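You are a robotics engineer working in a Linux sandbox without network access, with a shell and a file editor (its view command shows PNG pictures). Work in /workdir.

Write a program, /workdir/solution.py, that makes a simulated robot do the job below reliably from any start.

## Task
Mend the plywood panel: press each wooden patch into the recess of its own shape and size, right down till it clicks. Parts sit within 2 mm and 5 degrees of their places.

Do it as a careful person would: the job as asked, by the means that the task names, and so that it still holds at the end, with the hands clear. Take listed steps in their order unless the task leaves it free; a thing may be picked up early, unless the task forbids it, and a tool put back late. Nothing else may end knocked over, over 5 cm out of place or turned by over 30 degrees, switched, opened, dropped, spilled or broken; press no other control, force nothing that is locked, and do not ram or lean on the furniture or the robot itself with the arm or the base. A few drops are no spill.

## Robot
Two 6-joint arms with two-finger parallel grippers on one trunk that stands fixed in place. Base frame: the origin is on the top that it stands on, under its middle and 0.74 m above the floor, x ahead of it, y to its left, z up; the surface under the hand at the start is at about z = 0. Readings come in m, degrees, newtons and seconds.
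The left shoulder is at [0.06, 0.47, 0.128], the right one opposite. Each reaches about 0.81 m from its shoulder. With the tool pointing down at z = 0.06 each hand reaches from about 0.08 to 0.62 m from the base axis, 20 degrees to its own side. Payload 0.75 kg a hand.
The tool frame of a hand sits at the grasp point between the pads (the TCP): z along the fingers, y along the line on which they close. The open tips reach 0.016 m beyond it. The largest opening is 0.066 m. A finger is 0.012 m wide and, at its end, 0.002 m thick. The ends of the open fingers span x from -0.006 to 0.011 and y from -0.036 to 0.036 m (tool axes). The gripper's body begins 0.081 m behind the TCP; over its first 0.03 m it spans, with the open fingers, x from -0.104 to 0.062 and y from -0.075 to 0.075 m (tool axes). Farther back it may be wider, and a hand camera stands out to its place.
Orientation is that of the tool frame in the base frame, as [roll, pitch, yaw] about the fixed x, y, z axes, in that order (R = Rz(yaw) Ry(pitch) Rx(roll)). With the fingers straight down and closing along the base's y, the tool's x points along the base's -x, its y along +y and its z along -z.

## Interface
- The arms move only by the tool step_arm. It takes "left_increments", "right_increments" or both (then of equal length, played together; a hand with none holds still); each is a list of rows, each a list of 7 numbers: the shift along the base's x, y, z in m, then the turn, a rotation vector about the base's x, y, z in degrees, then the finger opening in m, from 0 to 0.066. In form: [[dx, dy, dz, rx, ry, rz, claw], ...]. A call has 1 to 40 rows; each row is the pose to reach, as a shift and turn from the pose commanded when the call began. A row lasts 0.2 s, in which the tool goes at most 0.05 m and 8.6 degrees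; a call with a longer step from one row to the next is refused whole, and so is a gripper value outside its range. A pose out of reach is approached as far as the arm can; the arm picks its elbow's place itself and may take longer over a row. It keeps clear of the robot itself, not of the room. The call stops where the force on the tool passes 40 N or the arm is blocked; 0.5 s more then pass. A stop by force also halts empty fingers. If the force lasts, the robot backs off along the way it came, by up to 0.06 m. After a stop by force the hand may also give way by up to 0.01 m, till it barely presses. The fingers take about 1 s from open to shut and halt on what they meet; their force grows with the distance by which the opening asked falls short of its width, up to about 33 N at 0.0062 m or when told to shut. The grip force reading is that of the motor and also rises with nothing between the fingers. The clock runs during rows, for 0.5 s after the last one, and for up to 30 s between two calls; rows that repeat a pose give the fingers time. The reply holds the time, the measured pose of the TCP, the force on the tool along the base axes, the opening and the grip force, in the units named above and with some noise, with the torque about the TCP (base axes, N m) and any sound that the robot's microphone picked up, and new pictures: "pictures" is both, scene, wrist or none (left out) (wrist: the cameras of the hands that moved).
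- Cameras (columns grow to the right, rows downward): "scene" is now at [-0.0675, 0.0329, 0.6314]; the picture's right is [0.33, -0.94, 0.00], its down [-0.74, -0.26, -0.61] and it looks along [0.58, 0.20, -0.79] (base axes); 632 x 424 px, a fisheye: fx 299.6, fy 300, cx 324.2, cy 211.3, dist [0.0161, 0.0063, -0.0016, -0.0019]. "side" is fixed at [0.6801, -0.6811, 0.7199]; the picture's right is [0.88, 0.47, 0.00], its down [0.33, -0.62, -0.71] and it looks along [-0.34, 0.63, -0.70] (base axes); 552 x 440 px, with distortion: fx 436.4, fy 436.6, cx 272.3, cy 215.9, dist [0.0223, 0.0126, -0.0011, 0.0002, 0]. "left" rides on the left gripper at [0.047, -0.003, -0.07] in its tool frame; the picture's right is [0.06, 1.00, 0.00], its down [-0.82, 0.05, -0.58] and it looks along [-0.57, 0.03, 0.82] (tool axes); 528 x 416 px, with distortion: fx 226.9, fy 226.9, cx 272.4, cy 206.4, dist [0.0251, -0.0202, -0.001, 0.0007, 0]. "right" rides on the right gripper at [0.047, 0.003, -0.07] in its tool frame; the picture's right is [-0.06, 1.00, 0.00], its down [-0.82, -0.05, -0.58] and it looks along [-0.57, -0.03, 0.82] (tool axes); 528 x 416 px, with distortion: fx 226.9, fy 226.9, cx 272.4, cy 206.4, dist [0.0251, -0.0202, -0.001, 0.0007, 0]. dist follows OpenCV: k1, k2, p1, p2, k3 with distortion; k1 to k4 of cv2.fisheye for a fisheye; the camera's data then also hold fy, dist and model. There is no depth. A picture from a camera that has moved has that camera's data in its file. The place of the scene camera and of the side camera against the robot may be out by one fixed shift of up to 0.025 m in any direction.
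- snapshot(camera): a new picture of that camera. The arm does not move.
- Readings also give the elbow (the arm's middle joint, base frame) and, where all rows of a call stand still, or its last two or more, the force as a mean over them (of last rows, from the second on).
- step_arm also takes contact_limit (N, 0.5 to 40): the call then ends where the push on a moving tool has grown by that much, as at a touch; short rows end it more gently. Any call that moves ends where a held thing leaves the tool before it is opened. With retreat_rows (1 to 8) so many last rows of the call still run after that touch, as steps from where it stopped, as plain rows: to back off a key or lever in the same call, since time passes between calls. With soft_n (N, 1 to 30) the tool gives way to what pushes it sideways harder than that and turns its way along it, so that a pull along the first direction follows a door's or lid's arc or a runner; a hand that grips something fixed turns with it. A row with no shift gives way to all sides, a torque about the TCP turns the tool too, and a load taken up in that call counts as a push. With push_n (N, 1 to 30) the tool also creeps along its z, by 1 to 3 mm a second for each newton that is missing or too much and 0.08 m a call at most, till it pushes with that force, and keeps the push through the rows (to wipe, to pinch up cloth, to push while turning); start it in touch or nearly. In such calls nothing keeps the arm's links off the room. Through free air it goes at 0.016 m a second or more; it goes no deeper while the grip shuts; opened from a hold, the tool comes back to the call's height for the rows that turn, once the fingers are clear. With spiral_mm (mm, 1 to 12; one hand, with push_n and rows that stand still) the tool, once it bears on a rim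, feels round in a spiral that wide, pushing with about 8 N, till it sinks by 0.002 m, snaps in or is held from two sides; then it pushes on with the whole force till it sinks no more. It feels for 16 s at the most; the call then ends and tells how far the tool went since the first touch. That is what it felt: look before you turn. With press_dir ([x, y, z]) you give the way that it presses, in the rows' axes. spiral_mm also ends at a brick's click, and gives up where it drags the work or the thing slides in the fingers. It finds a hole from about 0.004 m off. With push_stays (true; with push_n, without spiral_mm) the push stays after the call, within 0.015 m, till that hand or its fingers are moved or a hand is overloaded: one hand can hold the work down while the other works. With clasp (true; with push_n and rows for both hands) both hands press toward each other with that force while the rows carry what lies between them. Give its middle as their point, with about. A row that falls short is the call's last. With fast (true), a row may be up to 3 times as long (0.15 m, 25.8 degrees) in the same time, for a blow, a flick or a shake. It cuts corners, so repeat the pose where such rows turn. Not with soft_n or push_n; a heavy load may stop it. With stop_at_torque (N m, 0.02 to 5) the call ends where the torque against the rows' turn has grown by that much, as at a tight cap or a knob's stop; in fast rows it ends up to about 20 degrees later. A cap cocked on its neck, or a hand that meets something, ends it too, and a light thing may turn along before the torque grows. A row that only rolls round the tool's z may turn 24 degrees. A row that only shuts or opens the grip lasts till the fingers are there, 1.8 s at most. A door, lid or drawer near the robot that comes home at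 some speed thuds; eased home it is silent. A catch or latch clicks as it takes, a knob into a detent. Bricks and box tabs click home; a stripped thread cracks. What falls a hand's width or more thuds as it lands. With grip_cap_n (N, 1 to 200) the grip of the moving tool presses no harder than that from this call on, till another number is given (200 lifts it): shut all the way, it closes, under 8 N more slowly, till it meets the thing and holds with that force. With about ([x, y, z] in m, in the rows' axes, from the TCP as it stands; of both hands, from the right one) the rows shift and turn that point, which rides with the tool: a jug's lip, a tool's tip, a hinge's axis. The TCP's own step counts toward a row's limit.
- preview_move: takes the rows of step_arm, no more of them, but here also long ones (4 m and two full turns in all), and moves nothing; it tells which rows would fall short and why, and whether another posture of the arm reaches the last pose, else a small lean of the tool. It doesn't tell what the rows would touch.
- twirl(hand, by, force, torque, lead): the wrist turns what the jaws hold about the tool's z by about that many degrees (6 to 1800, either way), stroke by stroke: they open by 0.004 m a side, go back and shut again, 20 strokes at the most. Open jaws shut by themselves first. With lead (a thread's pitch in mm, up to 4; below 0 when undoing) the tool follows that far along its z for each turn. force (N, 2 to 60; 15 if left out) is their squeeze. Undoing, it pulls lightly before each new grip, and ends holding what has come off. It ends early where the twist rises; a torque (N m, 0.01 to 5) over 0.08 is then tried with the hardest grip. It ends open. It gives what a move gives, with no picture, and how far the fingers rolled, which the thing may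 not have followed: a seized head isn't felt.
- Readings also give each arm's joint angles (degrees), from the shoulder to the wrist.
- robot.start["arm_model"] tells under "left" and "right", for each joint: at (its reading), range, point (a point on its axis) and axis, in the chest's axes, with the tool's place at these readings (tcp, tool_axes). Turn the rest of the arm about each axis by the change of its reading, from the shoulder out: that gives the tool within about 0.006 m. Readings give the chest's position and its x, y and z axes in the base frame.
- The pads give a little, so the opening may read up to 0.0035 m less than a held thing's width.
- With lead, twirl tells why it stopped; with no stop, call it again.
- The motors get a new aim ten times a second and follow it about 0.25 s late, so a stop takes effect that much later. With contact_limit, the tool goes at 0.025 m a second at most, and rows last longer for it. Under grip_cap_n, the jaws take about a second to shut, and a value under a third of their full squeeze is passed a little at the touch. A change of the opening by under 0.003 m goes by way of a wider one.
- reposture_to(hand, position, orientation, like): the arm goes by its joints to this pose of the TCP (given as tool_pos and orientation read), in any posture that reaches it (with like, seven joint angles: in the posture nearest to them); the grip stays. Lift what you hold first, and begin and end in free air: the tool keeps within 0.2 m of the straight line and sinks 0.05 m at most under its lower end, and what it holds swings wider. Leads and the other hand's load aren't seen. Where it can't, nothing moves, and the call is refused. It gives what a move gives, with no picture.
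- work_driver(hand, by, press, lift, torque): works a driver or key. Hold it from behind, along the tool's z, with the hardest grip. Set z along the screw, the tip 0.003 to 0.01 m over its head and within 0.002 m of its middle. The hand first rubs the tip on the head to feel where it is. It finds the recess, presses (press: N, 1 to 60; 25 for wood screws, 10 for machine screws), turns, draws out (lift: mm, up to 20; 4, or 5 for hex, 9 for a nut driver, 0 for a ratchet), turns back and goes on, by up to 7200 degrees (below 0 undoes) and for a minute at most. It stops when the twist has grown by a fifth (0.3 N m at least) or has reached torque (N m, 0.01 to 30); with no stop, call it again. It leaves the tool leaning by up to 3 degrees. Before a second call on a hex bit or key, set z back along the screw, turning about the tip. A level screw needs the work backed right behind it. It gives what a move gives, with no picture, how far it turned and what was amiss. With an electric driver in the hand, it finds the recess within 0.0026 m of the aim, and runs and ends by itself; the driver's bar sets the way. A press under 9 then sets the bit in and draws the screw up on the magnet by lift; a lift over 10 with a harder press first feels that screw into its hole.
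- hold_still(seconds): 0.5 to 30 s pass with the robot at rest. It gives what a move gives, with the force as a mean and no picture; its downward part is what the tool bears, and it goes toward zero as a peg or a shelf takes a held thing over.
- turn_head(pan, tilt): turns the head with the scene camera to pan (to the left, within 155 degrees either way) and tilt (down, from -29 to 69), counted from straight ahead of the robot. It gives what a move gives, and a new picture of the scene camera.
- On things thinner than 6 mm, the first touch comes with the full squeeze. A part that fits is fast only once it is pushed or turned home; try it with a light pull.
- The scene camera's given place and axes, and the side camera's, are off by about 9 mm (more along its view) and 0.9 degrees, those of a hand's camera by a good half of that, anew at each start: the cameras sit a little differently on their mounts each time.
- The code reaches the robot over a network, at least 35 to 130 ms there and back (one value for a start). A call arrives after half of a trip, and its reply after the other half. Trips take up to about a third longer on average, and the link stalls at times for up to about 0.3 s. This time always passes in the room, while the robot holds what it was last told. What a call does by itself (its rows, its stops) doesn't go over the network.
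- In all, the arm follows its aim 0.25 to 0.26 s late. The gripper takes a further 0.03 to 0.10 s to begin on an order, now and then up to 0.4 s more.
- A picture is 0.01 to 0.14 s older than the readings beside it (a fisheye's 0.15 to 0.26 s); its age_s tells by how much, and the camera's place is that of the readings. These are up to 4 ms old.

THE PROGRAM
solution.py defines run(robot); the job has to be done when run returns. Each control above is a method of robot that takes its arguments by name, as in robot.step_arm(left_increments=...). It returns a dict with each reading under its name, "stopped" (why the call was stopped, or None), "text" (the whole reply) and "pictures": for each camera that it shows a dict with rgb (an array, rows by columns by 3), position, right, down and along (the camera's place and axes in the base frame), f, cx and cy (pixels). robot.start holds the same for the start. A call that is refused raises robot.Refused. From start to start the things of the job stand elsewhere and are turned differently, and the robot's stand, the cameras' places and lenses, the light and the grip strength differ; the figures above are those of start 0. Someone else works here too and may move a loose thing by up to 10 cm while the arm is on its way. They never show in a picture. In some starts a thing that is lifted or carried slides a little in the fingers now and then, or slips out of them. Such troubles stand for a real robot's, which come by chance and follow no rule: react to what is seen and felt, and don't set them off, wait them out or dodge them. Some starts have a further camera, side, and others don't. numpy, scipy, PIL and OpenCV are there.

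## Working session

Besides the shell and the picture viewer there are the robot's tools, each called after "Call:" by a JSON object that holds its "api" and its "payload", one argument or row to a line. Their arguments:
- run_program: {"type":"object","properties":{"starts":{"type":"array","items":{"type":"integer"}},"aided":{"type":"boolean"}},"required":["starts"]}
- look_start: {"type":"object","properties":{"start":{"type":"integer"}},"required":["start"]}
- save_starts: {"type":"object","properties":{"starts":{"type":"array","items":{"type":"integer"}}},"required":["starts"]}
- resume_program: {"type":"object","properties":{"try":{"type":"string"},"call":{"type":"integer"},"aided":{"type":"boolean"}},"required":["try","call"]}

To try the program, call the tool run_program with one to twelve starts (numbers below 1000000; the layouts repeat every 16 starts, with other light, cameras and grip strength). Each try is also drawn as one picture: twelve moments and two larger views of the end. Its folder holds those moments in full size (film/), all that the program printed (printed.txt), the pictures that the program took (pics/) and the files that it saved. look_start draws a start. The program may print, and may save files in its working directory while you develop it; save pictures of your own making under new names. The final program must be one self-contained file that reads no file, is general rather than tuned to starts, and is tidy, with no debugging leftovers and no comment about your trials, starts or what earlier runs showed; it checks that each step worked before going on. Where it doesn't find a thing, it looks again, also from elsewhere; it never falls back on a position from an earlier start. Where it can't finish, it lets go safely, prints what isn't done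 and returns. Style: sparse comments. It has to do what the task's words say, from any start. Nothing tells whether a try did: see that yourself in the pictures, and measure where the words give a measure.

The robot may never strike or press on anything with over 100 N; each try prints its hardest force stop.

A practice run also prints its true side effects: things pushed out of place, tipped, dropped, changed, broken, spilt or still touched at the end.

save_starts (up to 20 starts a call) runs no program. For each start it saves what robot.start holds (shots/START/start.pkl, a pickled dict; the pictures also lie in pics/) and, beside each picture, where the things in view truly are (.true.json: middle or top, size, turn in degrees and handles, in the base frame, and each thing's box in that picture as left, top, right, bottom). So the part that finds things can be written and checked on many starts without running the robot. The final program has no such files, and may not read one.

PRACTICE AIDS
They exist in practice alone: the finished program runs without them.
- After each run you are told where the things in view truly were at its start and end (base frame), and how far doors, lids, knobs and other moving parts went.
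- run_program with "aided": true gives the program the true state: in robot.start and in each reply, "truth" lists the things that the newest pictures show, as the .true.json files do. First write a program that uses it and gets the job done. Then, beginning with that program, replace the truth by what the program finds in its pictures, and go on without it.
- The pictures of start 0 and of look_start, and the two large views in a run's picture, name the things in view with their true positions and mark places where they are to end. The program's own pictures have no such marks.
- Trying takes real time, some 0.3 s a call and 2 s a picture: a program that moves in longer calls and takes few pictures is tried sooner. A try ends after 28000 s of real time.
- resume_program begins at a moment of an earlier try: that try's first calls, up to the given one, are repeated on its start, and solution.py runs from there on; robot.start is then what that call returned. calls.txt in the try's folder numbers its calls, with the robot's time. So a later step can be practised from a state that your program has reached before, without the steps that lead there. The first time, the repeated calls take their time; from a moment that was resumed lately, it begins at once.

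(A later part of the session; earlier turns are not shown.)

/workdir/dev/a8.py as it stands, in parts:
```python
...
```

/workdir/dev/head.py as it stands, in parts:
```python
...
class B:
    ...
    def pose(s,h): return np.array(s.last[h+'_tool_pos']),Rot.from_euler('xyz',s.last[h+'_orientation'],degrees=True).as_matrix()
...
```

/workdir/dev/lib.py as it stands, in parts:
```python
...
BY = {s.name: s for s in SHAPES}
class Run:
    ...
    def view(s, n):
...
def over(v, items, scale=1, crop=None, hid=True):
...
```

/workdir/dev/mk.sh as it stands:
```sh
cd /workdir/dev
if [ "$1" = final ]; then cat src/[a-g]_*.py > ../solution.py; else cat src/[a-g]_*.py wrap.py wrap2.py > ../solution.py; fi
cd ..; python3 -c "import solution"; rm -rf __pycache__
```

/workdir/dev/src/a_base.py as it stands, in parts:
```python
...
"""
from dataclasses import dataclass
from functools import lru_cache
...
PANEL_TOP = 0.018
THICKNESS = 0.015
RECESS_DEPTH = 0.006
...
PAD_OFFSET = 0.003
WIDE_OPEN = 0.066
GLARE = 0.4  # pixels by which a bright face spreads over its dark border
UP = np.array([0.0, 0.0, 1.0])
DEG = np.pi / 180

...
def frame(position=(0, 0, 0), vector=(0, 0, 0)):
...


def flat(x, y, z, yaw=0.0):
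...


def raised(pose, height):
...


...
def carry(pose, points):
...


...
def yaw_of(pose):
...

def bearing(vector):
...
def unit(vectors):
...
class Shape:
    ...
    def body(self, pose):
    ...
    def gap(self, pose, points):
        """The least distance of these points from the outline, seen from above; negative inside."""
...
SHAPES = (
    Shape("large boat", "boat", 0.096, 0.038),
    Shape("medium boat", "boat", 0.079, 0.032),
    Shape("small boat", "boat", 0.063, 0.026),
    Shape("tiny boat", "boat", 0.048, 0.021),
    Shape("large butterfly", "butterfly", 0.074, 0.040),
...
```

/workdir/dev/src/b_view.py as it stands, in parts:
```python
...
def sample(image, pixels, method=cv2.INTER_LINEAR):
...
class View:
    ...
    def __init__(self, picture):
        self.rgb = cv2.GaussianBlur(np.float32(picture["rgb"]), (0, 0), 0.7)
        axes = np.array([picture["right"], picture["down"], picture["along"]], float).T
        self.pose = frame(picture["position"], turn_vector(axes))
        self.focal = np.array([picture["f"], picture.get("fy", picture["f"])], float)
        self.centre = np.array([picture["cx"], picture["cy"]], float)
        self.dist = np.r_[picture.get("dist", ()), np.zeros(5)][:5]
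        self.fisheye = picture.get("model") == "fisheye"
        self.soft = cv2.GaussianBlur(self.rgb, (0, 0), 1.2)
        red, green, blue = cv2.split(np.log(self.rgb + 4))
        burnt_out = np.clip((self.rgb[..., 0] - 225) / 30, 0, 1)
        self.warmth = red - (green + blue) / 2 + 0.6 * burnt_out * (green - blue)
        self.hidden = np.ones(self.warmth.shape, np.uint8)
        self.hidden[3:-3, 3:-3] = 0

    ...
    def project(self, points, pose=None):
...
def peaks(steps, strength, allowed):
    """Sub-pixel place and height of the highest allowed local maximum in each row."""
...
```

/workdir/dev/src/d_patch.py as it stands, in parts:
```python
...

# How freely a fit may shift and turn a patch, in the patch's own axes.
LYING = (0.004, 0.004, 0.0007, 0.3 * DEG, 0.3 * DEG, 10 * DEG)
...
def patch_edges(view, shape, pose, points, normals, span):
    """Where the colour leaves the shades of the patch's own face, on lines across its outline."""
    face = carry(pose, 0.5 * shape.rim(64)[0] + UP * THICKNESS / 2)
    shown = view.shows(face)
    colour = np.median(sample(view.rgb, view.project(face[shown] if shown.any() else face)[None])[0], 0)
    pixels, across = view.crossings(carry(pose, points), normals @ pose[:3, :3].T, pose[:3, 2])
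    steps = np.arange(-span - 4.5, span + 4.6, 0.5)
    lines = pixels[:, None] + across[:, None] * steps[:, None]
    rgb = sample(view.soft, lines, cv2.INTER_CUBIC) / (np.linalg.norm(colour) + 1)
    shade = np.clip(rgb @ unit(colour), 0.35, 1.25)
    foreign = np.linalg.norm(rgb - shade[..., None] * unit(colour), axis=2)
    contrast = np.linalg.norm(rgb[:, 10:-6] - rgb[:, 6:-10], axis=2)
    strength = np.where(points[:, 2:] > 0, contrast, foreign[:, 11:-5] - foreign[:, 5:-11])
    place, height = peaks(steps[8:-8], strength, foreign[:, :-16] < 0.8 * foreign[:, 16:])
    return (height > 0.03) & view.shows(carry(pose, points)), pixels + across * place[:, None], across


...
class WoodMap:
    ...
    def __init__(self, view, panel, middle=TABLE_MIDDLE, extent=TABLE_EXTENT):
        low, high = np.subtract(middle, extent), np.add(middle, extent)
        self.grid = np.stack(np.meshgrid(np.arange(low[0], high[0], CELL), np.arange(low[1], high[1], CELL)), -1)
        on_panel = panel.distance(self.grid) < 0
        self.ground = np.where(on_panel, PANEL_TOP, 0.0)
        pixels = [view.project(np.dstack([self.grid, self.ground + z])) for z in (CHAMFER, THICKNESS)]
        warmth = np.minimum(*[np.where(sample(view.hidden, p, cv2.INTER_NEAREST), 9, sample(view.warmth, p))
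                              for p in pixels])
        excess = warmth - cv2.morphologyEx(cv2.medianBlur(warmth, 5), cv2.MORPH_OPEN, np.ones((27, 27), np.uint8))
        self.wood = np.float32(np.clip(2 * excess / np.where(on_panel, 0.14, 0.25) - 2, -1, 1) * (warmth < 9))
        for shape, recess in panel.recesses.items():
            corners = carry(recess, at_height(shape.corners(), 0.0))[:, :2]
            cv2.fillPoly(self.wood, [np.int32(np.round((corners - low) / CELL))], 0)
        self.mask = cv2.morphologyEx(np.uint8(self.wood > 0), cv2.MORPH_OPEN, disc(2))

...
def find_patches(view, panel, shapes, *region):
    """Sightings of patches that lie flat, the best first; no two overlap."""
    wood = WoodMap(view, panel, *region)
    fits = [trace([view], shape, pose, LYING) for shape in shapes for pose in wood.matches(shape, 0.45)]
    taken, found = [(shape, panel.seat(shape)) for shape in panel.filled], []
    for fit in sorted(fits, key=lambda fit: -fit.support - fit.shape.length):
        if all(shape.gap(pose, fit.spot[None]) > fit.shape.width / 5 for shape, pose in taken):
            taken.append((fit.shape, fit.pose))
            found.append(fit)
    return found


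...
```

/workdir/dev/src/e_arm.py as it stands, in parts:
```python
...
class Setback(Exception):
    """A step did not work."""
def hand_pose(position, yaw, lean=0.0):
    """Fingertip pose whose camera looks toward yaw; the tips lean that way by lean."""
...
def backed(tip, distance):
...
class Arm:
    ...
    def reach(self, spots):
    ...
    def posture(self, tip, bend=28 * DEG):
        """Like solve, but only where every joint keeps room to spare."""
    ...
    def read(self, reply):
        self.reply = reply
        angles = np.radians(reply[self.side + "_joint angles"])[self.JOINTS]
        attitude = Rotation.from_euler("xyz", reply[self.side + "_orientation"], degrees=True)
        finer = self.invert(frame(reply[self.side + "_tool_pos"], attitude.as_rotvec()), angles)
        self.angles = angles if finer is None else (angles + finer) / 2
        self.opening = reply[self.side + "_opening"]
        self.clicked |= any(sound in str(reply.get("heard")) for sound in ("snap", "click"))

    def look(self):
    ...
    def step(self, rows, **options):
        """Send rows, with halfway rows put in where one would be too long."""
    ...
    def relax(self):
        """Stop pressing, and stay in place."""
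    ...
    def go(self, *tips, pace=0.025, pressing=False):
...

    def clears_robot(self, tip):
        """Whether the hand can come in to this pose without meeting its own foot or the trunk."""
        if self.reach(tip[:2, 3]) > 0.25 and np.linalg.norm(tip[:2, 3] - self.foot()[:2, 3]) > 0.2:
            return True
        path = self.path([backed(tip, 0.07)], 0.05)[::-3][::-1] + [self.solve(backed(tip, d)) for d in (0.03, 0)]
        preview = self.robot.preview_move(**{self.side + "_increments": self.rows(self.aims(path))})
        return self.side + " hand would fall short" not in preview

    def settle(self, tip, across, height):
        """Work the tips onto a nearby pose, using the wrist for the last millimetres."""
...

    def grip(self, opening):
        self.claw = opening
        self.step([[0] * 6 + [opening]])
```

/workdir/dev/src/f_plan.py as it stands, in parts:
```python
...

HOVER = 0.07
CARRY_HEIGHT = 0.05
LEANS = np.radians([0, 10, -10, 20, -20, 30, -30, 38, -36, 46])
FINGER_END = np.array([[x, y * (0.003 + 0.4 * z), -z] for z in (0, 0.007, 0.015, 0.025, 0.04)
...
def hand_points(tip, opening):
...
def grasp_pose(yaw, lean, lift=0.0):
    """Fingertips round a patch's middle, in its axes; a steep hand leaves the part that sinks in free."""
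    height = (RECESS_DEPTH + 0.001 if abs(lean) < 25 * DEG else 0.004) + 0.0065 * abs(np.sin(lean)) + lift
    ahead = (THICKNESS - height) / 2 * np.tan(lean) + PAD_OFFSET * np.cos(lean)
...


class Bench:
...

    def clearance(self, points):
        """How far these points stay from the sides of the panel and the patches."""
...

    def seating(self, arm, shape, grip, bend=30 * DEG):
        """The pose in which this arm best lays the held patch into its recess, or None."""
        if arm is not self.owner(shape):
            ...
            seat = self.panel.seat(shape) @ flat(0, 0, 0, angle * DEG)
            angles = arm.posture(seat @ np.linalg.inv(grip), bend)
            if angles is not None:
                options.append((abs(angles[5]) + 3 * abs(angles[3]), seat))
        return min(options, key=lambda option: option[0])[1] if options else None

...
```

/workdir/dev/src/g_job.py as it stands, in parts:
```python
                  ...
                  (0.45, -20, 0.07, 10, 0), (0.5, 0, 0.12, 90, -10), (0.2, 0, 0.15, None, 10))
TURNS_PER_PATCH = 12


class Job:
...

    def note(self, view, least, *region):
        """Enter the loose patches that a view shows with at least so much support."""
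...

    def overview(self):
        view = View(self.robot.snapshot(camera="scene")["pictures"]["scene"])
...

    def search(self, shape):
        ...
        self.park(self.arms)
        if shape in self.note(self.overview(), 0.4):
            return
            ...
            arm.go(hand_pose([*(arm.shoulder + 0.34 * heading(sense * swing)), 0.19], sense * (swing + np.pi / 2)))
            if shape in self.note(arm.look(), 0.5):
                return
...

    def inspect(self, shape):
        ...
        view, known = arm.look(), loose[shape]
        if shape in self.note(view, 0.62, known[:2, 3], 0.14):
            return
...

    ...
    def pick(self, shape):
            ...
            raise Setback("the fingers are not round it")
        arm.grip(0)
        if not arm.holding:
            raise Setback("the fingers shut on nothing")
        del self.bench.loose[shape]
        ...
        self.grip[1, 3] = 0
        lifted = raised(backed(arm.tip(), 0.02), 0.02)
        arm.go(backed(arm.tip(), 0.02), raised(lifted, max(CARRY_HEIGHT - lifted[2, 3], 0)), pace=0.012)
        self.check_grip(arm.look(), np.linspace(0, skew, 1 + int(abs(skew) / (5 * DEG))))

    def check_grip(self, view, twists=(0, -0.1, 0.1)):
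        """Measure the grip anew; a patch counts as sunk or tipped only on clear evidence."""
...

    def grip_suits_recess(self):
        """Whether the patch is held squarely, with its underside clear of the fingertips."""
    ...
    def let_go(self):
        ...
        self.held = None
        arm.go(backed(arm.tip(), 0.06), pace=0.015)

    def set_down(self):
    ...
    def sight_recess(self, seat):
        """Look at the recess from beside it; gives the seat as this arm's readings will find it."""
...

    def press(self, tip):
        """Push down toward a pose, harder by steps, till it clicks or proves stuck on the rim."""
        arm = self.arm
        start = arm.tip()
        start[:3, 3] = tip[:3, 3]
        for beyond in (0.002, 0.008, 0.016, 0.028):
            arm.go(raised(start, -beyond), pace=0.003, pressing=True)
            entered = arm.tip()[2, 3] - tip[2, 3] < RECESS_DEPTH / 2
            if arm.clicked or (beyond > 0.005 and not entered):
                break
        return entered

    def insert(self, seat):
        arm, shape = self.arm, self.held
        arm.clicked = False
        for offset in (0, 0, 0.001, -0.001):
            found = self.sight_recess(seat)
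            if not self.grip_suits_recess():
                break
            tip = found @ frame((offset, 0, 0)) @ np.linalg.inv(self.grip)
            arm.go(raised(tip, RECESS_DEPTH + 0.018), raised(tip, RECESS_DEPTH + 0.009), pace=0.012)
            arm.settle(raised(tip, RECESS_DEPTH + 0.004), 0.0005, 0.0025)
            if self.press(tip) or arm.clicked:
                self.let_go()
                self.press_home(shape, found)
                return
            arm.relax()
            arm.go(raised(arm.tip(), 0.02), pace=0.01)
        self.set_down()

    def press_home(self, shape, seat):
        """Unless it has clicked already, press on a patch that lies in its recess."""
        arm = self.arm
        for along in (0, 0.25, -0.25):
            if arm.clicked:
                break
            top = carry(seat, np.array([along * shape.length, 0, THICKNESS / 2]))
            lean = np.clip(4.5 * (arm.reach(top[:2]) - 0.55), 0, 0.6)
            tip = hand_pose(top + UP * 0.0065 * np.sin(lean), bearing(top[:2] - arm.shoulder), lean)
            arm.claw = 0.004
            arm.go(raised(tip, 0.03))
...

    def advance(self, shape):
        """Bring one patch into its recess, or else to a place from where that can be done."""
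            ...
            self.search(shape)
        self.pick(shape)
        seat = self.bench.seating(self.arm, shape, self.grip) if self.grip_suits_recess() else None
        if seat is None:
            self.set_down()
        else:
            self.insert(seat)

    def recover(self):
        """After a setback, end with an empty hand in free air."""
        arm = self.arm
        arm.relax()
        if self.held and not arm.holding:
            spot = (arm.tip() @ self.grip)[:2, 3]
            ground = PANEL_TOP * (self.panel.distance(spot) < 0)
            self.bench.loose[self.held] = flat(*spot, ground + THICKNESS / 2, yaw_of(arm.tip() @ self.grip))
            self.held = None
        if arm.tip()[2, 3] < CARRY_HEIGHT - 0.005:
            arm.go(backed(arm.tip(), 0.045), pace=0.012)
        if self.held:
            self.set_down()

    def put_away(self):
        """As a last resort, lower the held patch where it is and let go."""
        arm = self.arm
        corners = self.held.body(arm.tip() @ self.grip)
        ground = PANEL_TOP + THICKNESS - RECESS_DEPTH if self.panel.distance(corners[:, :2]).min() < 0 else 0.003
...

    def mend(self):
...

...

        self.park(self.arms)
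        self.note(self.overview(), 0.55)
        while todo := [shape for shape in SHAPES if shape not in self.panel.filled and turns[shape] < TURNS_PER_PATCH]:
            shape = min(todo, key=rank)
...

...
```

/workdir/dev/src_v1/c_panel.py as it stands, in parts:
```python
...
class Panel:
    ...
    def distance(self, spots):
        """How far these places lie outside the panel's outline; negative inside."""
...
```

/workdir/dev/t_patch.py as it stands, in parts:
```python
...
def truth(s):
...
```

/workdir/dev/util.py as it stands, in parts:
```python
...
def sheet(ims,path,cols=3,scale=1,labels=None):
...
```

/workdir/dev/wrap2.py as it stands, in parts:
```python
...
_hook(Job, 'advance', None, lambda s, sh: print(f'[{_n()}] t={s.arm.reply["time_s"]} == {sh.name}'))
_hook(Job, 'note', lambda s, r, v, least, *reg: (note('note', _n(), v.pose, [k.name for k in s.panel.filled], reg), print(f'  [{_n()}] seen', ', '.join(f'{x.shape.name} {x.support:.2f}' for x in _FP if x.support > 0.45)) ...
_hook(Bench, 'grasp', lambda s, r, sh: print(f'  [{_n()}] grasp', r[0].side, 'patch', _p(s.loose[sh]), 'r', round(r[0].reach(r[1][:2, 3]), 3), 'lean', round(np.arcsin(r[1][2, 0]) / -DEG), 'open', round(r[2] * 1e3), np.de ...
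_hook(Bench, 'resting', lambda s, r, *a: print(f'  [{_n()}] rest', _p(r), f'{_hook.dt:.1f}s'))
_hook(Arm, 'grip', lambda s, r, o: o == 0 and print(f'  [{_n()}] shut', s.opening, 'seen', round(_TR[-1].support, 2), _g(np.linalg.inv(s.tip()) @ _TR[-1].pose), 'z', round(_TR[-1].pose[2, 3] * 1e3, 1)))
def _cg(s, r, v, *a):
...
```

View /workdir/pics/a1.png

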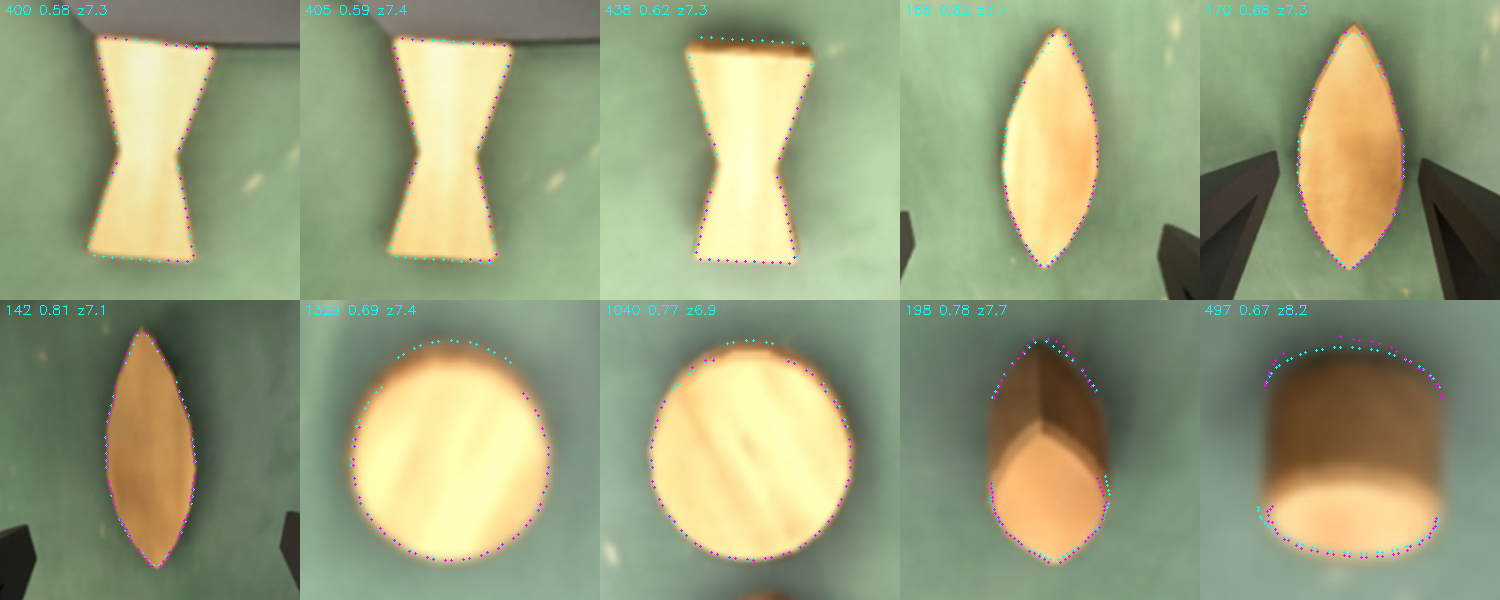

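```bash
cd /workdir/dev && cat > ev.py <<'EOF'
# supports of true and false sightings in all logged note views
from lib import *
import re
T = {'S': [], 'w': []}; F = {'S': [], 'w': []}; E = {'S': [], 'w': []}; Z = {}; TG = []
for run in sys.argv[1:]:
    R = Run(run); pc = [t for t in R.L[0][2]['truth'] if t['name'] == 'plywood panel'][0]['centre']
    W = R.panel.pose @ np.linalg.inv(flat(*pc[:2], PANEL_TOP, np.pi / 2 * np.sign(yaw_of(R.panel.pose)))); first = min(R.noted)
    for n in sorted(R.noted):
        if n > 1440: break
        k = 'w' if n in R.looks else 'S'
        if k == 'S' and n != first and n % 5: continue
        v = R.view(n); reg = R.noted[n][4]; R.panel.filled = {BY[k] for k in R.noted[n][3]}
        found = find_patches(v, R.panel, [s for s in SHAPES if s not in R.panel.filled], *reg); hit = {}
        for f in found:
            tt = v.truth.get(f.shape.name); e = np.linalg.norm(carry(W, np.array(tt['centre']))[:2] - f.spot) * 1e3 if tt else 999
            if e < 8: T[k].append(f.support); E[k].append(e); hit[f.shape.name] = f
            elif f.support > 0.4: F[k].append((round(float(f.support), 2), run, n, f.shape.name))
        if reg:
            for name, tt in v.truth.items():
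                if name in BY and np.linalg.norm(carry(W, np.array(tt['centre']))[:2] - reg[0]) < 0.008 and tt['centre'][2] < 0.009:
                    TG.append((round(float(hit[name].support), 2) if name in hit else 0, run, n, name))
                    if name in hit: Z.setdefault(name, []).append(round(float(hit[name].pose[2, 3]) * 1e3, 1))
for k in T:
    print(k, 'true', len(T[k]), np.percentile(T[k], [0, 10, 25, 50, 90]), 'err', np.percentile(E[k], [50, 90]), 'false', len(F[k]), sorted(F[k])[::-1][:7])
print('targets', len(TG), sorted(TG)[:10], np.median([t[0] for t in TG]))
print({k: round(np.mean(v), 1) for k, v in Z.items()})
EOF
python3 ev.py 10 11; python3 - <<'EOF'
def sub(s, a, b):
    assert s.count(a) == 1, (s.count(a), a)
    return s.replace(a, b)
p='src/b_view.py'; s=open(p).read()
s=sub(s,"""        burnt_out = np.clip((self.rgb[..., 0] - 225) / 30, 0, 1)
        self.warmth = red - (green + blue) / 2 + 0.6 * burnt_out * (green - blue)
""","""        warmth, burnt_out = red - (green + blue) / 2, np.clip((self.rgb[..., 0] - 210) / 30, 0, 1)
        self.warmth = np.dstack([warmth + 0.25 * burnt_out, warmth])  # against the table, against the panel
""")
s=sub(s,"np.ones(self.warmth.shape, np.uint8)","np.ones(warmth.shape, np.uint8)")
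open(p,'w').write(s)
p='src/d_patch.py'; s=open(p).read()
s=sub(s,"""    place, height = peaks(steps[8:-8], strength, foreign[:, :-16] < 0.8 * foreign[:, 16:])
""","""    warmth = sample(view.warmth, lines)
    cooler = (warmth[:, :-16] - warmth[:, 16:]).min(2) > 0.1
    place, height = peaks(steps[8:-8], strength, cooler | (foreign[:, :-16] < 0.8 * foreign[:, 16:]))
""")
a=s.index("        warmth = np.minimum(*[np.where"); b=s.index("        for shape, recess in panel.recesses.items():\n            corners")
s=s[:a]+"""        warmth = np.minimum(*[sample(view.warmth, p) + 20 * sample(view.hidden, p, cv2.INTER_NEAREST)[..., None]
                              for p in pixels]).clip(max=9)
        excess = warmth - cv2.morphologyEx(cv2.blur(warmth, (3, 3)), cv2.MORPH_OPEN, np.ones((27, 27), np.uint8))
        excess = np.where(on_panel, excess[..., 1] / 0.14, excess[..., 0] / 0.25)
        self.wood = np.float32(np.clip(2 * excess - 2, -1, 1) * (warmth[..., 0] < 9))
"""+s[b:]
open(p,'w').write(s)
EOF
python3 ev.py 10 11; python3 a8.py
```

```text
S true 51 [0.65 0.73 0.76 0.81 0.92] err [1.06 1.81] false 19 [(0.65, '10', 580, 'medium round'), (0.63, '10', 555, 'small round'), (0.61, '10', 545, 'small round'), (0.58, '10', 545, 'small round'), (0.57, '10', 580, 'small round'), (0.53, '10', 1085, 'small round'), (0.53, '10', 530, 'small round')]
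w true 69 [0.33 0.53 0.63 0.82 0.94] err [0.76 1.52] false 41 [(0.65, '11', 430, 'small round'), (0.62, '11', 540, 'small round'), (0.6, '11', 531, 'small round'), (0.59, '11', 542, 'small round'), (0.59, '11', 503, 'small round'), (0.58, '11', 501, 'small round'), (0.58, '10', 497, 'small round')]
targets 46 [(0, '10', 646, 'small round'), (0, '11', 400, 'small butterfly'), (0, '11', 418, 'small butterfly'), (0.46, '11', 410, 'small butterfly'), (0.59, '11', 405, 'small butterfly'), (0.63, '11', 166, 'large boat'), (0.63, '11', 438, 'small butterfly'), (0.67, '10', 497, 'small round'), (0.68, '10', 1329, 'medium round'), (0.77, '10', 198, 'tiny boat')] 0.85
{'small boat': np.float64(7.6), 'tiny boat': np.float64(7.1), 'small round': np.float64(7.5), 'large butterfly': np.float64(7.8), 'small butterfly': np.float64(7.7), 'large boat': np.float64(7.3), 'large round': np.float64(7.0), 'medium boat': np.float64(7.5), 'medium round': np.float64(7.3)}
S true 51 [0.65 0.71 0.76 0.81 0.92] err [1.06 1.81] false 17 [(0.65, '10', 580, 'medium round'), (0.63, '10', 555, 'small round'), (0.63, '10', 545, 'small round'), (0.58, '10', 545, 'small round'), (0.57, '10', 580, 'small round'), (0.54, '10', 530, 'small butterfly'), (0.53, '10', 530, 'small round')]
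w true 71 [0.43 0.55 0.69 0.84 0.93] err [0.76 1.43] false 26 [(0.72, '11', 540, 'small round'), (0.7, '11', 430, 'small round'), (0.67, '11', 531, 'small round'), (0.61, '10', 497, 'small round'), (0.57, '11', 483, 'small round'), (0.56, '11', 503, 'small round'), (0.55, '11', 521, 'small round')]
targets 46 [(0, '10', 646, 'small round'), (0.67, '10', 497, 'small round'), (0.73, '11', 438, 'small butterfly'), (0.77, '10', 198, 'tiny boat'), (0.77, '10', 1329, 'medium round'), (0.79, '10', 612, 'small butterfly'), (0.81, '10', 1040, 'large round'), (0.81, '11', 142, 'large boat'), (0.82, '10', 723, 'large boat'), (0.83, '11', 166, 'large boat')] 0.86
{'small boat': np.float64(7.6), 'tiny boat': np.float64(7.1), 'small round': np.float64(7.5), 'large butterfly': np.float64(7.8), 'small butterfly': np.float64(7.4), 'large boat': np.float64(7.2), 'large round': np.float64(7.1), 'medium boat': np.float64(7.5), 'medium round': np.float64(7.4)}
```

```bash
cd /workdir/dev && cat > a9.py <<'EOF'
from lib import *
ims = []; lab = []; R = Run(11)
for n in (540, 430, 531, 483, 503):
    v = R.view(n); R.panel.filled = {BY[k] for k in R.noted[n][3]}; f = find_patches(v, R.panel, [BY['small round']])[0]
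    ims.append(over(v, [(f.shape, f.pose, (255, 0, 255))], 2, (v.project(f.pose[:3, 3]), 75))); lab.append(f'{n} {f.support:.2f}')
sheet(ims, 'a1.png', 5, 1, lab)
EOF
python3 a9.py
```

```text
(no output)
```

View /workdir/pics/a1.png

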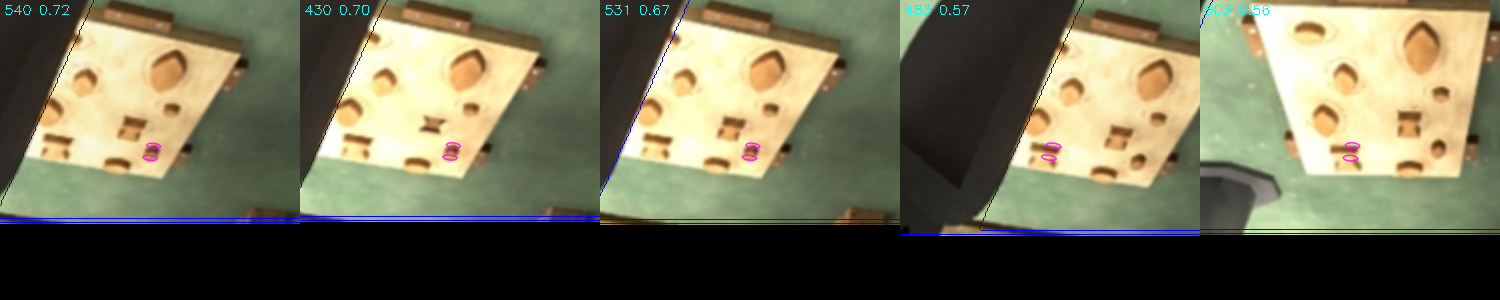

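```bash
cd /workdir/dev && cat > ed.py <<'EOF'
class Ed:
    def __init__(s, n):
        import glob; s.p = glob.glob(f'/workdir/dev/src/{n}_*.py')[0] if len(n) == 1 else n; s.s = open(s.p).read()
    def sub(s, a, b):
        assert s.s.count(a) == 1, (s.s.count(a), a); s.s = s.s.replace(a, b); s.save()
    def between(s, a, b, new):
        assert s.s.count(a) == 1, (s.s.count(a), a); i = s.s.index(a); j = s.s.index(b, i) if b else len(s.s); s.s = s.s[:i] + new + s.s[j:]; s.save()
    def save(s): open(s.p, 'w').write(s.s)
EOF
python3 - <<'EOF'
from ed import Ed
e=Ed('a'); e.sub("WIDE_OPEN = 0.066\n","WIDE_OPEN = 0.066\nHOVER = 0.07\nCARRY_HEIGHT = 0.05\n")
e=Ed('d')
e.sub("""        if all(shape.gap(pose, fit.spot[None]) > fit.shape.width / 5 for shape, pose in taken):
""","""        possible = fit.pose[2, 3] > PANEL_TOP or panel.distance(fit.shape.body(fit.pose)[:, :2]).min() > -0.003
        if possible and all(shape.gap(pose, fit.spot[None]) > fit.shape.width / 5 for shape, pose in taken):
""")
e=Ed('e')
e.sub('''    def clears_robot(''','''    def withdraw(self, distance):
        """Back out along the fingers and up to carrying height, keeping within reach."""
        tips = [backed(self.tip(), 0.015), backed(self.tip(), distance)]
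        tips[1][2, 3] = max(tips[1][2, 3], CARRY_HEIGHT)
        for tip, _ in product(tips, range(12)):
            if self.reach(tip[:2, 3]) > 0.45 and self.posture(tip, 20 * DEG) is None:
                tip[:2, 3] += 0.004 * unit(self.shoulder - tip[:2, 3])
        self.go(*tips, pace=0.012)

    def clears_robot(''')
e.sub('''    def grip(self, opening):
        self.claw = opening
        self.step([[0] * 6 + [opening]])
''','''    def grip(self, opening, force=200):
        self.claw = opening
        self.step([[0] * 6 + [opening]], grip_cap_n=force)
''')
e.sub('''        self.opening = reply[self.side + "_opening"]
''','''        self.opening, self.push = reply[self.side + "_opening"], reply[self.side + "_force"][2]
''')
e=Ed('f')
e.sub("HOVER = 0.07\nCARRY_HEIGHT = 0.05\n","")
e.sub("(RECESS_DEPTH + 0.001 if abs(lean) < 25 * DEG else 0.004)","(RECESS_DEPTH + 0.002 if abs(lean) < 25 * DEG else 0.004)")
e.sub('''            angles = arm.posture(seat @ np.linalg.inv(grip), bend)
            if angles is not None:
''','''            angles = arm.posture(raised(seat @ np.linalg.inv(grip), 0.02), bend)
            if angles is not None:
''')
e.sub('''    def clearance(''','''    def lies_home(self, shape):
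        miss = self.loose[shape][:3, 3] - self.panel.seat(shape)[:3, 3]
        return np.linalg.norm(miss) < 0.004

    def clearance(''')
e=Ed('g')
e.between('''        arm.grip(0)
''','''        if not arm.holding:
            raise Setback("the fingers shut''','''        if self.bench.lies_home(shape) and self.resists_pull():
            self.tick_off(shape)
            return
        arm.grip(0)
''')
e.between("        lifted = raised(backed(arm.tip(), 0.02), 0.02)","        self.check_grip(arm.look(), np.lin","        arm.withdraw(0.03)\n")
e.sub('''    def check_grip(''','''    def resists_pull(self):
        """Whether lightly shut fingers slide off the patch; if not, they end where they began."""
        arm, start = self.arm, self.arm.tip()
        arm.grip(0, force=4)
        with suppress(Setback):
            arm.go(raised(start, THICKNESS), pace=0.003)
        arm.grip(0, force=4)
        if not arm.holding:
            self.let_go()
            return True
        arm.go(raised(start, 0.001), pace=0.003)
        return False

    def tick_off(self, shape):
        self.panel.filled.add(shape)
        self.bench.loose.pop(shape, None)

    def check_grip(''')
e.sub("        arm.go(backed(arm.tip(), 0.06), pace=0.015)\n","        arm.withdraw(0.05)\n")
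e.between("    def press(self","    def advance(",'''    def press(self, tip):
        """Push down toward a pose, harder by steps, till it clicks; tells whether it went in."""
        arm, aim = self.arm, self.arm.tip()
        aim[:3, 3] = tip[:3, 3]
        for beyond in (0.002, 0.006, 0.01, 0.015, 0.021, 0.028):
            arm.go(raised(aim, -beyond), pace=0.003, pressing=True)
            entered = arm.tip()[2, 3] - tip[2, 3] < RECESS_DEPTH / 2
            on_panel = hand_points(arm.tip(), arm.opening)[:, 2].min() < PANEL_TOP - 0.001
            if arm.clicked or arm.push > PRESS_FORCE or (beyond > 0.008 and (on_panel or not entered)):
                break
        return entered or arm.clicked

    def insert(self, seat):
        arm, shape = self.arm, self.held
        for offset in (0, 0, 0.001, -0.001):
            found = self.sight_recess(seat)
            if not self.grip_suits_recess():
                break
            tip = found @ frame((offset, 0, 0)) @ np.linalg.inv(self.grip)
            arm.go(raised(tip, RECESS_DEPTH + 0.018), raised(tip, RECESS_DEPTH + 0.009), pace=0.012)
            arm.settle(raised(tip, RECESS_DEPTH + 0.005), 0.0007, 0.003)
            if self.press(tip):
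                self.bench.loose[shape] = seat
                self.let_go()
                self.press_home(shape, found)
                return
            arm.relax()
            arm.go(raised(arm.tip(), 0.02), pace=0.01)
        self.set_down()

    def press_home(self, shape, seat):
        """Press on a patch in its recess with the fingertips, till it has clicked."""
        arm = self.arm
        for along in (0, 0.25, -0.25):
            if arm.clicked:
                return
            top = carry(seat, np.array([along * shape.length, 0, THICKNESS / 2]))
            lean = np.clip(4.5 * (arm.reach(top[:2]) - 0.55), 0, 0.6)
            tip = hand_pose(top + UP * 0.0065 * np.sin(lean), bearing(top[:2] - arm.shoulder), lean)
            arm.claw = 0.004
            arm.go(raised(tip, 0.03))
            arm.settle(raised(tip, 0.01), 0.0015, 0.004)
            self.press(tip)
            arm.relax()
            arm.withdraw(0.04)
        if not arm.clicked:
            raise Setback("it did not click")

''')
e.between("        self.pick(shape)\n","    def recover(",'''        self.pick(shape)
        if not self.held:
            return
        seat = self.bench.seating(self.arm, shape, self.grip) if self.grip_suits_recess() else None
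        self.arm.clicked = False
        try:
            if seat is None:
                self.set_down()
            else:
                self.insert(seat)
        finally:
            if self.arm.clicked:
                self.tick_off(shape)

''')
e.between("    def recover(","    def put_away(",'''    def recover(self):
        """After a setback, end with an empty hand in free air."""
        arm = self.arm
        arm.relax()
        if self.held in self.panel.filled:
            self.held = None
        if self.held and not arm.holding:
            pose = arm.tip() @ self.grip
            ground = PANEL_TOP * (self.panel.distance(pose[:2, 3]) < 0.04)
            self.bench.loose[self.held] = flat(*pose[:2, 3], ground + THICKNESS, yaw_of(pose))
            self.held = None
        if self.held:
            arm.withdraw(0.03)
            self.set_down()
        elif arm.tip()[2, 3] < CARRY_HEIGHT:
            self.let_go()

''')
e.sub("TURNS_PER_PATCH = 12\n","TURNS_PER_PATCH = 12\nPRESS_FORCE = 22\n")
e.sub("if shape in self.note(arm.look(), 0.5):","if self.note(arm.look(), shape, 0.5, arm.tip()[:2, 3], 0.25):")
e.sub("if shape in self.note(self.overview(), 0.4):","if self.note(self.overview(), shape, 0.4):")
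e.sub("if shape in self.note(view, 0.62, known[:2, 3], 0.14):","if self.note(view, shape, 0.64, known[:2, 3], 0.14):")
e.sub("        self.note(self.overview(), 0.55)\n","        self.note(self.overview())\n")
e.between("    def note(","    def overview(",'''    def note(self, view, wanted=None, least=SURE, *region):
        """Enter the loose patches that a view shows; for the wanted one, less support will do."""
        shapes = [shape for shape in SHAPES if shape not in self.panel.filled]
        found = {}
        for seen in find_patches(view, self.panel, shapes, *region):
            doubted = any(shape == seen.shape and np.linalg.norm(seen.spot - spot) < 0.015
                          for shape, spot in self.mirages)
            if seen.support > (least if seen.shape == wanted and not doubted else SURE + 0.05 * doubted):
                found.setdefault(seen.shape, seen.pose)
        self.bench.loose.update(found)
        return wanted in found

''')
e=Ed('d'); e.sub("# How freely","SURE = 0.68\n\n# How freely")
e=Ed('a'); e.sub("from dataclasses","from contextlib import suppress\nfrom dataclasses")
e=Ed('wrap2.py')
e.sub("lambda s, r, v, least, *reg:","lambda s, r, v, w=None, least=0, *reg:")
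e.sub("lambda s, r, o: o == 0 and","lambda s, r, o, **k: o == 0 and")
EOF
sh mk.sh; sed -n '/def inspect/,/def resists/p' src/g_job.py
```

```text
    def inspect(self, shape):
        """Place a patch from close by; one that does not seem to lie flat is seen from two sides."""
        arm, loose = self.arm, self.bench.loose
        view, known = arm.look(), loose[shape]
        if self.note(view, shape, 0.64, known[:2, 3], 0.14):
            return
        seen = trace([view], shape, known, LYING)
        if seen.support < 0.62:
            aside = arm.tip()[:2, 3] + 0.05 * heading(bearing(known[:2, 3] - arm.shoulder) + np.pi / 2) * [[1], [-1]]
            spot = min(aside, key=lambda spot: abs(abs(bearing(spot - arm.shoulder)) - 35 * DEG))
            arm.go(frame([*(spot - arm.tip()[:2, 3]), 0]) @ arm.tip())
            seen = find_tilted([view, arm.look()], self.panel, shape, known[:2, 3])
        if seen.support < 0.52:
            self.mirages.append((shape, loose.pop(shape)[:2, 3]))
            raise Setback("it is not where it was seen")
        loose[shape] = seen.pose

    def approach(self, shape):
        """Bring a hand over a patch; gives the fingertip pose in which to grasp it."""
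        looked_from = None
        for _ in range(5):
            self.take_turn(self.bench.hands(shape)[0])
            arm, tip, opening = self.bench.grasp(shape)
            miss = difference(backed(tip, HOVER), arm.tip())
            if arm is looked_from and np.linalg.norm(miss[:3]) < 0.02 and np.linalg.norm(miss[3:]) < 0.4:
                arm.claw = opening
                return tip
            self.take_turn(arm)
            arm.claw = WIDE_OPEN
            arm.go(backed(tip, HOVER))
            self.inspect(shape)
            looked_from = arm
        raise Setback("it does not stay in one place")

    def pick(self, shape):
        tip = self.approach(shape)
        arm = self.arm
        arm.go(backed(tip, 0.02), pace=0.015)
        arm.settle(backed(tip, 0.018), 0.0025, 0.005)
        arm.settle(tip, 0.001, 0.0008)
        seen = trace([arm.look()], shape, self.bench.loose[shape], LYING, 0.005)
        if seen.support < 0.35 or np.linalg.norm(difference(tip, arm.tip())[:3]) > 0.007:
            raise Setback("the fingers are not round it")
        if self.bench.lies_home(shape) and self.resists_pull():
            self.tick_off(shape)
            return
        arm.grip(0)
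        if not arm.holding:
            raise Setback("the fingers shut on nothing")
        del self.bench.loose[shape]
        facing = bearing(np.cross(arm.tip()[:3, 1] @ seen.pose[:3, :3], UP))
        skew = 0 if shape.kind == "round" else wrapped(facing, np.pi)
        self.held, self.grip = shape, np.linalg.inv(arm.tip()) @ seen.pose @ flat(0, 0, 0, facing - skew)
        self.grip[1, 3] = 0
        arm.withdraw(0.03)
        self.check_grip(arm.look(), np.linspace(0, skew, 1 + int(abs(skew) / (5 * DEG))))

    def resists_pull(self):
```

```bash
cd /workdir/dev && python3 - <<'EOF'
from ed import Ed
e=Ed('g')
e.between("        self.arm.clicked = False\n","    def recover(",'''        if seat is None:
            self.set_down()
            return
        self.arm.clicked = False
        try:
            self.insert(seat)
        finally:
            if self.arm.clicked:
                self.tick_off(shape)

''')
EOF
sh mk.sh
```

```text
(no output)
```

Call:
{"api": "run_program", "payload": {
  "starts": [16,30],
  "aided": true
}}

```text
start 16: the program ran to its end; ended at 862 s after 538 calls; force stops 0; side effects: none; picture: runs/012_start16/film.png
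truly, at the start (base frame, m): large boat patch middle [0.564, -0.307, 0.008], turned -31.0 degrees; small round patch middle [0.23, -0.389, 0.008], turned -51.0 degrees; small butterfly patch middle [0.275, 0.369, 0.008], turned 8.0 degrees; tiny boat patch middle [0.28, 0.276, 0.008], turned -122.0 degrees; large round patch middle [0.351, 0.288, 0.008], turned -70.0 degrees; medium round patch middle [0.574, -0.389, 0.008], turned 75.0 degrees; small boat patch middle [0.473, -0.365, 0.008], turned -111.0 degrees; medium boat patch middle [0.641, 0.06, 0.008], turned -147.0 degrees; large butterfly patch middle [0.462, 0.292, 0.008], turned 68.0 degrees; plywood panel middle [0.35, -0.08, 0.009], turned -90.0 degrees
truly, at the end (base frame, m): large boat patch middle [0.402, 0.082, 0.02], turned 90.0 degrees; small round patch middle [0.428, -0.022, 0.02], turned -38.0 degrees; small butterfly patch middle [0.39, -0.108, 0.02], turned -90.0 degrees; tiny boat patch middle [0.432, -0.19, 0.02], turned -90.0 degrees; large round patch middle [0.392, -0.268, 0.02], turned -157.0 degrees; medium round patch middle [0.284, 0.106, 0.02], turned 176.0 degrees; small boat patch middle [0.314, 0.008, 0.02], turned -90.0 degrees; medium boat patch middle [0.28, -0.105, 0.02], turned 90.0 degrees; large butterfly patch middle [0.298, -0.232, 0.02], turned 90.0 degrees
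.027, 0.05] yaw -81.0 tilt 0
[486] t=772.7 == small butterfly
  [488] grasp right patch [130.   20.    7.5   0.    0.  -79.9] r 0.502 lean 0 open 38 [ 80.  35.  76.   3.  69. -18.] 0.1s
  [490] seen small butterfly 0.92
  [491] grasp right patch [130.2  20.5   7.8   0.   -0.  100.5] r 0.503 lean 0 open 38 [ 80.  36.  76.   3.  70. -18.] 0.1s
    [494] settle True 2 [-0.41 -0.22  0.36  0.31  0.26  0.4 ]
  [496] shut 0.0177 seen 0.8 [-2.2 -0.4 -1.4  0.2  0.2 -0.6] z 7.3
  [498] grip [-2.4 -0.1 -1.3  0.2  0.2  0.3] [0.7, 0.7, 0.7]  0.0177 T[0.129, 0.027, 0.047] yaw -80.0 tilt 0
  [500] grip [-2.5  0.  -1.2  0.4  0.2  0. ] [0.62, 0.67, 0.74]  0.0177 T[0.341, -0.095, 0.053] yaw -90.0 tilt 0
  [500] drift [ 0.22  0.53  0.28 -0.04  0.02 -0.02]
    [502] settle True 1 [ 0.73 -0.1   0.79  0.65 -0.43 -0.02]
  [503] press True CLICK 1 [ 0.47 -0.16 -0.46  0.79 -0.54 -0.28] [6.9, 6.8, 14.3]
[506] t=807.4 == large boat
  [507] grasp left patch [408.2  73.   26.3  -2.9   1.4  84.5] r 0.529 lean 1 open 58 [ 48.  38.  69.   2.  71. -47.] 0.1s
  [509] seen 
  [511] TILTED 0.57 [407.4  73.6  25.8   0.2   1.9  83.8] T[0.408, 0.076, 0.026] yaw 83.0 tilt 0
  [511] grasp left patch [407.4  73.6  25.8   0.2   1.9  83.8] r 0.528 lean 2 open 54 [ 47.  39.  67.   4.  74. -49.] 0.1s
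  [513] seen 
  [515] TILTED 0.63 [407.7  72.9  25.3  -3.4   2.6  84.5] T[0.408, 0.076, 0.026] yaw 83.0 tilt 0
  [515] grasp left patch [407.7  72.9  25.3  -3.4   2.6  84.5] r 0.529 lean 2 open 58 [ 48.  37.  71.   2.  69. -47.] 0.1s
  [517] seen 
  [519] TILTED 0.54 [407.8  73.   25.9  -2.4   1.2  83.9] T[0.408, 0.076, 0.026] yaw 83.0 tilt 0
  [519] grasp left patch [407.8  73.   25.9  -2.4   1.2  83.9] r 0.529 lean 1 open 58 [ 48.  38.  68.   2.  72. -47.] 0.1s
  [521] seen 
  [521] grasp left patch [407.5  73.8  26.2  -2.4   1.2  83.7] r 0.528 lean 1 open 58 [ 48.  38.  69.   2.  72. -48.] 0.1s
    [525] settle True 3 [ 0.04 -0.2   0.81 -0.6  -0.55  0.05]
  [527] shut 0.0372 seen 0.69 [  -2.3    0.3   -0.2    0.5    0.4 -179.3] z 25.4
  [529] grip [-3.4 -0.1 -0.2  0.4  0.4  0.2] [0.69, 0.69, 0.75]  0.0372 T[0.406, 0.078, 0.053] yaw 84.0 tilt 0
  [531] grip [-3.2 -0.1 -0.2  0.4  0.4 -0.1] [0.71, 0.68, 0.74]  0.0372 T[0.344, 0.067, 0.051] yaw 90.0 tilt 2
  [531] drift [0.68 0.85 0.45 0.01 0.03 0.05]
    [533] settle True 1 [ 0.01  0.18 -1.54 -0.08 -0.34  0.09]
  [534] press True CLICK 1 [-0.14  0.17 -0.99 -0.03 -0.26 -0.08] [1.3, -3.8, 12.7]
All patches have clicked into their recesses.
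real 1139 cpu 45

start 30: the program ran to its end; ended at 635 s after 390 calls; force stops 0; side effects: none; picture: runs/012_start30/film.png
truly, at the start (base frame, m): large boat patch middle [0.418, -0.305, 0.008], turned 89.0 degrees; small round patch middle [0.092, -0.193, 0.008], turned -179.0 degrees; small butterfly patch middle [0.364, 0.514, 0.008], turned 119.0 degrees; tiny boat patch middle [0.186, 0.434, 0.008], turned -157.0 degrees; large round patch middle [0.327, 0.383, 0.008], turned 154.0 degrees; medium round patch middle [0.093, -0.244, 0.008], turned 48.0 degrees; small boat patch middle [0.219, -0.255, 0.008], turned 147.0 degrees; medium boat patch middle [0.44, 0.401, 0.008], turned -156.0 degrees; large butterfly patch middle [0.415, 0.328, 0.008], turned 7.0 degrees; plywood panel middle [0.3, 0.02, 0.009], turned -90.0 degrees
truly, at the end (base frame, m): large boat patch middle [0.352, 0.182, 0.02], turned 90.0 degrees; small round patch middle [0.378, 0.078, 0.02], turned -145.0 degrees; small butterfly patch middle [0.34, -0.008, 0.02], turned 91.0 degrees; tiny boat patch middle [0.382, -0.09, 0.02], turned -89.0 degrees; large round patch middle [0.342, -0.168, 0.02], turned 65.0 degrees; medium round patch middle [0.234, 0.206, 0.02], turned 71.0 degrees; small boat patch middle [0.264, 0.108, 0.02], turned -90.0 degrees; medium boat patch middle [0.23, -0.005, 0.02], turned 90.0 degrees; large butterfly patch middle [0.248, -0.132, 0.02], turned -90.0 degrees; taped trimmings bundle middle [0.66, -0.5, 0.02], turned -89.0 degrees
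at
  [322] grasp left patch [200.8 428.9   7.5  -0.   -0.   24.2] r 0.126 lean -36 open 42 [  7.   2. 142.   6.  70.   6.] 0.1s
  [324] seen tiny boat 0.88
  [325] grasp left patch [202.9 431.    7.6   0.1  -0.   22. ] r 0.128 lean -30 open 42 [  8.  -2. 144.   5.  67.   6.] 0.1s
    [330] settle True 4 [-1.32 -0.06 -0.45  0.54 -0.46 -0.02]
  [332] shut 0.0198 seen 0.89 [  1.1  -0.6   0.  -28.1   0.3  23.1] z 7.0
  [334] grip [ -0.1   0.5  -0.7 -28.1   0.3   7.8] [0.66, 0.71, 0.72]  0.0198 T[0.197, 0.435, 0.05] yaw -170.0 tilt 3
  [336] rest [145.  -40.    7.5   0.    0.   97.2] 0.0s
  [338] grip [ -1.3   0.2   1.2 -28.    0.3   8.5] [0.58, 0.72, 0.71] SLID 0.0198 T[0.135, -0.039, 0.048] yaw -81.0 tilt 3
[344] t=555.1 == tiny boat
  [346] grasp right patch [145.  -40.    7.5   0.    0.   97.2] r 0.444 lean 0 open 38 [ 81.  26.  94.  -3.  62. -16.] 0.1s
  [348] seen tiny boat 0.83
  [349] grasp right patch [143.3 -41.8   7.2   0.   -0.   96.3] r 0.442 lean 0 open 38 [ 81.  26.  94.  -3.  61. -14.] 0.1s
    [355] settle True 4 [-0.56  0.3   0.03  0.59  0.52 -0.04]
  [357] shut 0.0196 seen 0.78 [-3.6 -0.6 -1.7  0.7  0.5  0.5] z 6.7
  [359] grip [-4.2  0.1 -0.   0.6  0.4  1.5] [0.61, 0.73, 0.75] SLID 0.0196 T[0.131, -0.04, 0.05] yaw -82.0 tilt 0
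  [361] grip [-4.3 -0.  -0.1  0.6  0.5  1.2] [0.64, 0.65, 0.65]  0.0196 T[0.341, -0.076, 0.049] yaw -90.0 tilt 0
  [361] drift [-0.11  0.13  0.4   0.06  0.12 -0.  ]
    [363] settle True 1 [-0.6   0.34 -1.75 -0.14  0.17 -0.12]
  [365] press True CLICK 2 [ 0.45 -0.57 -0.33 -0.34  0.07  0.33] [4.0, 7.6, 20.3]
[368] t=592.8 == small butterfly
  [369] grasp left patch [381.7 509.7   8.2  -0.1   0.  118.9] r 0.305 lean 0 open 38 [ -8.   4. 128.  -1.  47. -69.] 0.1s
  [371] seen small butterfly 0.86
  [371] grasp left patch [381.6 509.9   7.9   0.   -0.  118.4] r 0.304 lean 0 open 38 [ -7.   4. 128.  -1.  47. -70.] 0.1s
    [377] settle True 5 [ 0.68  0.65  0.21 -0.23 -0.88  0.11]
  [379] shut 0.0174 seen 0.9 [ -2.8  -1.   -1.2   0.6   0.8 179.8] z 8.3
  [381] grip [-3.3 -0.5 -1.1  0.6  0.8  0.1] [0.71, 0.72, 0.72]  0.0174 T[0.362, 0.515, 0.049] yaw 118.0 tilt 0
  [383] grip [-3.6 -0.5 -1.1  0.5  0.8 -0.6] [0.7, 0.71, 0.73]  0.0174 T[0.292, -0.016, 0.05] yaw 90.0 tilt 1
  [383] drift [ 0.05  0.29  0.29  0.01 -0.03  0.13]
    [385] settle True 1 [ 0.28 -0.41 -1.53  0.21  0.18  0.02]
  [386] press True CLICK 1 [-0.25 -0.17 -0.92  0.42  0.39  0.23] [-1.5, 1.5, 11.6]
All patches have clicked into their recesses.
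real 848 cpu 25
```

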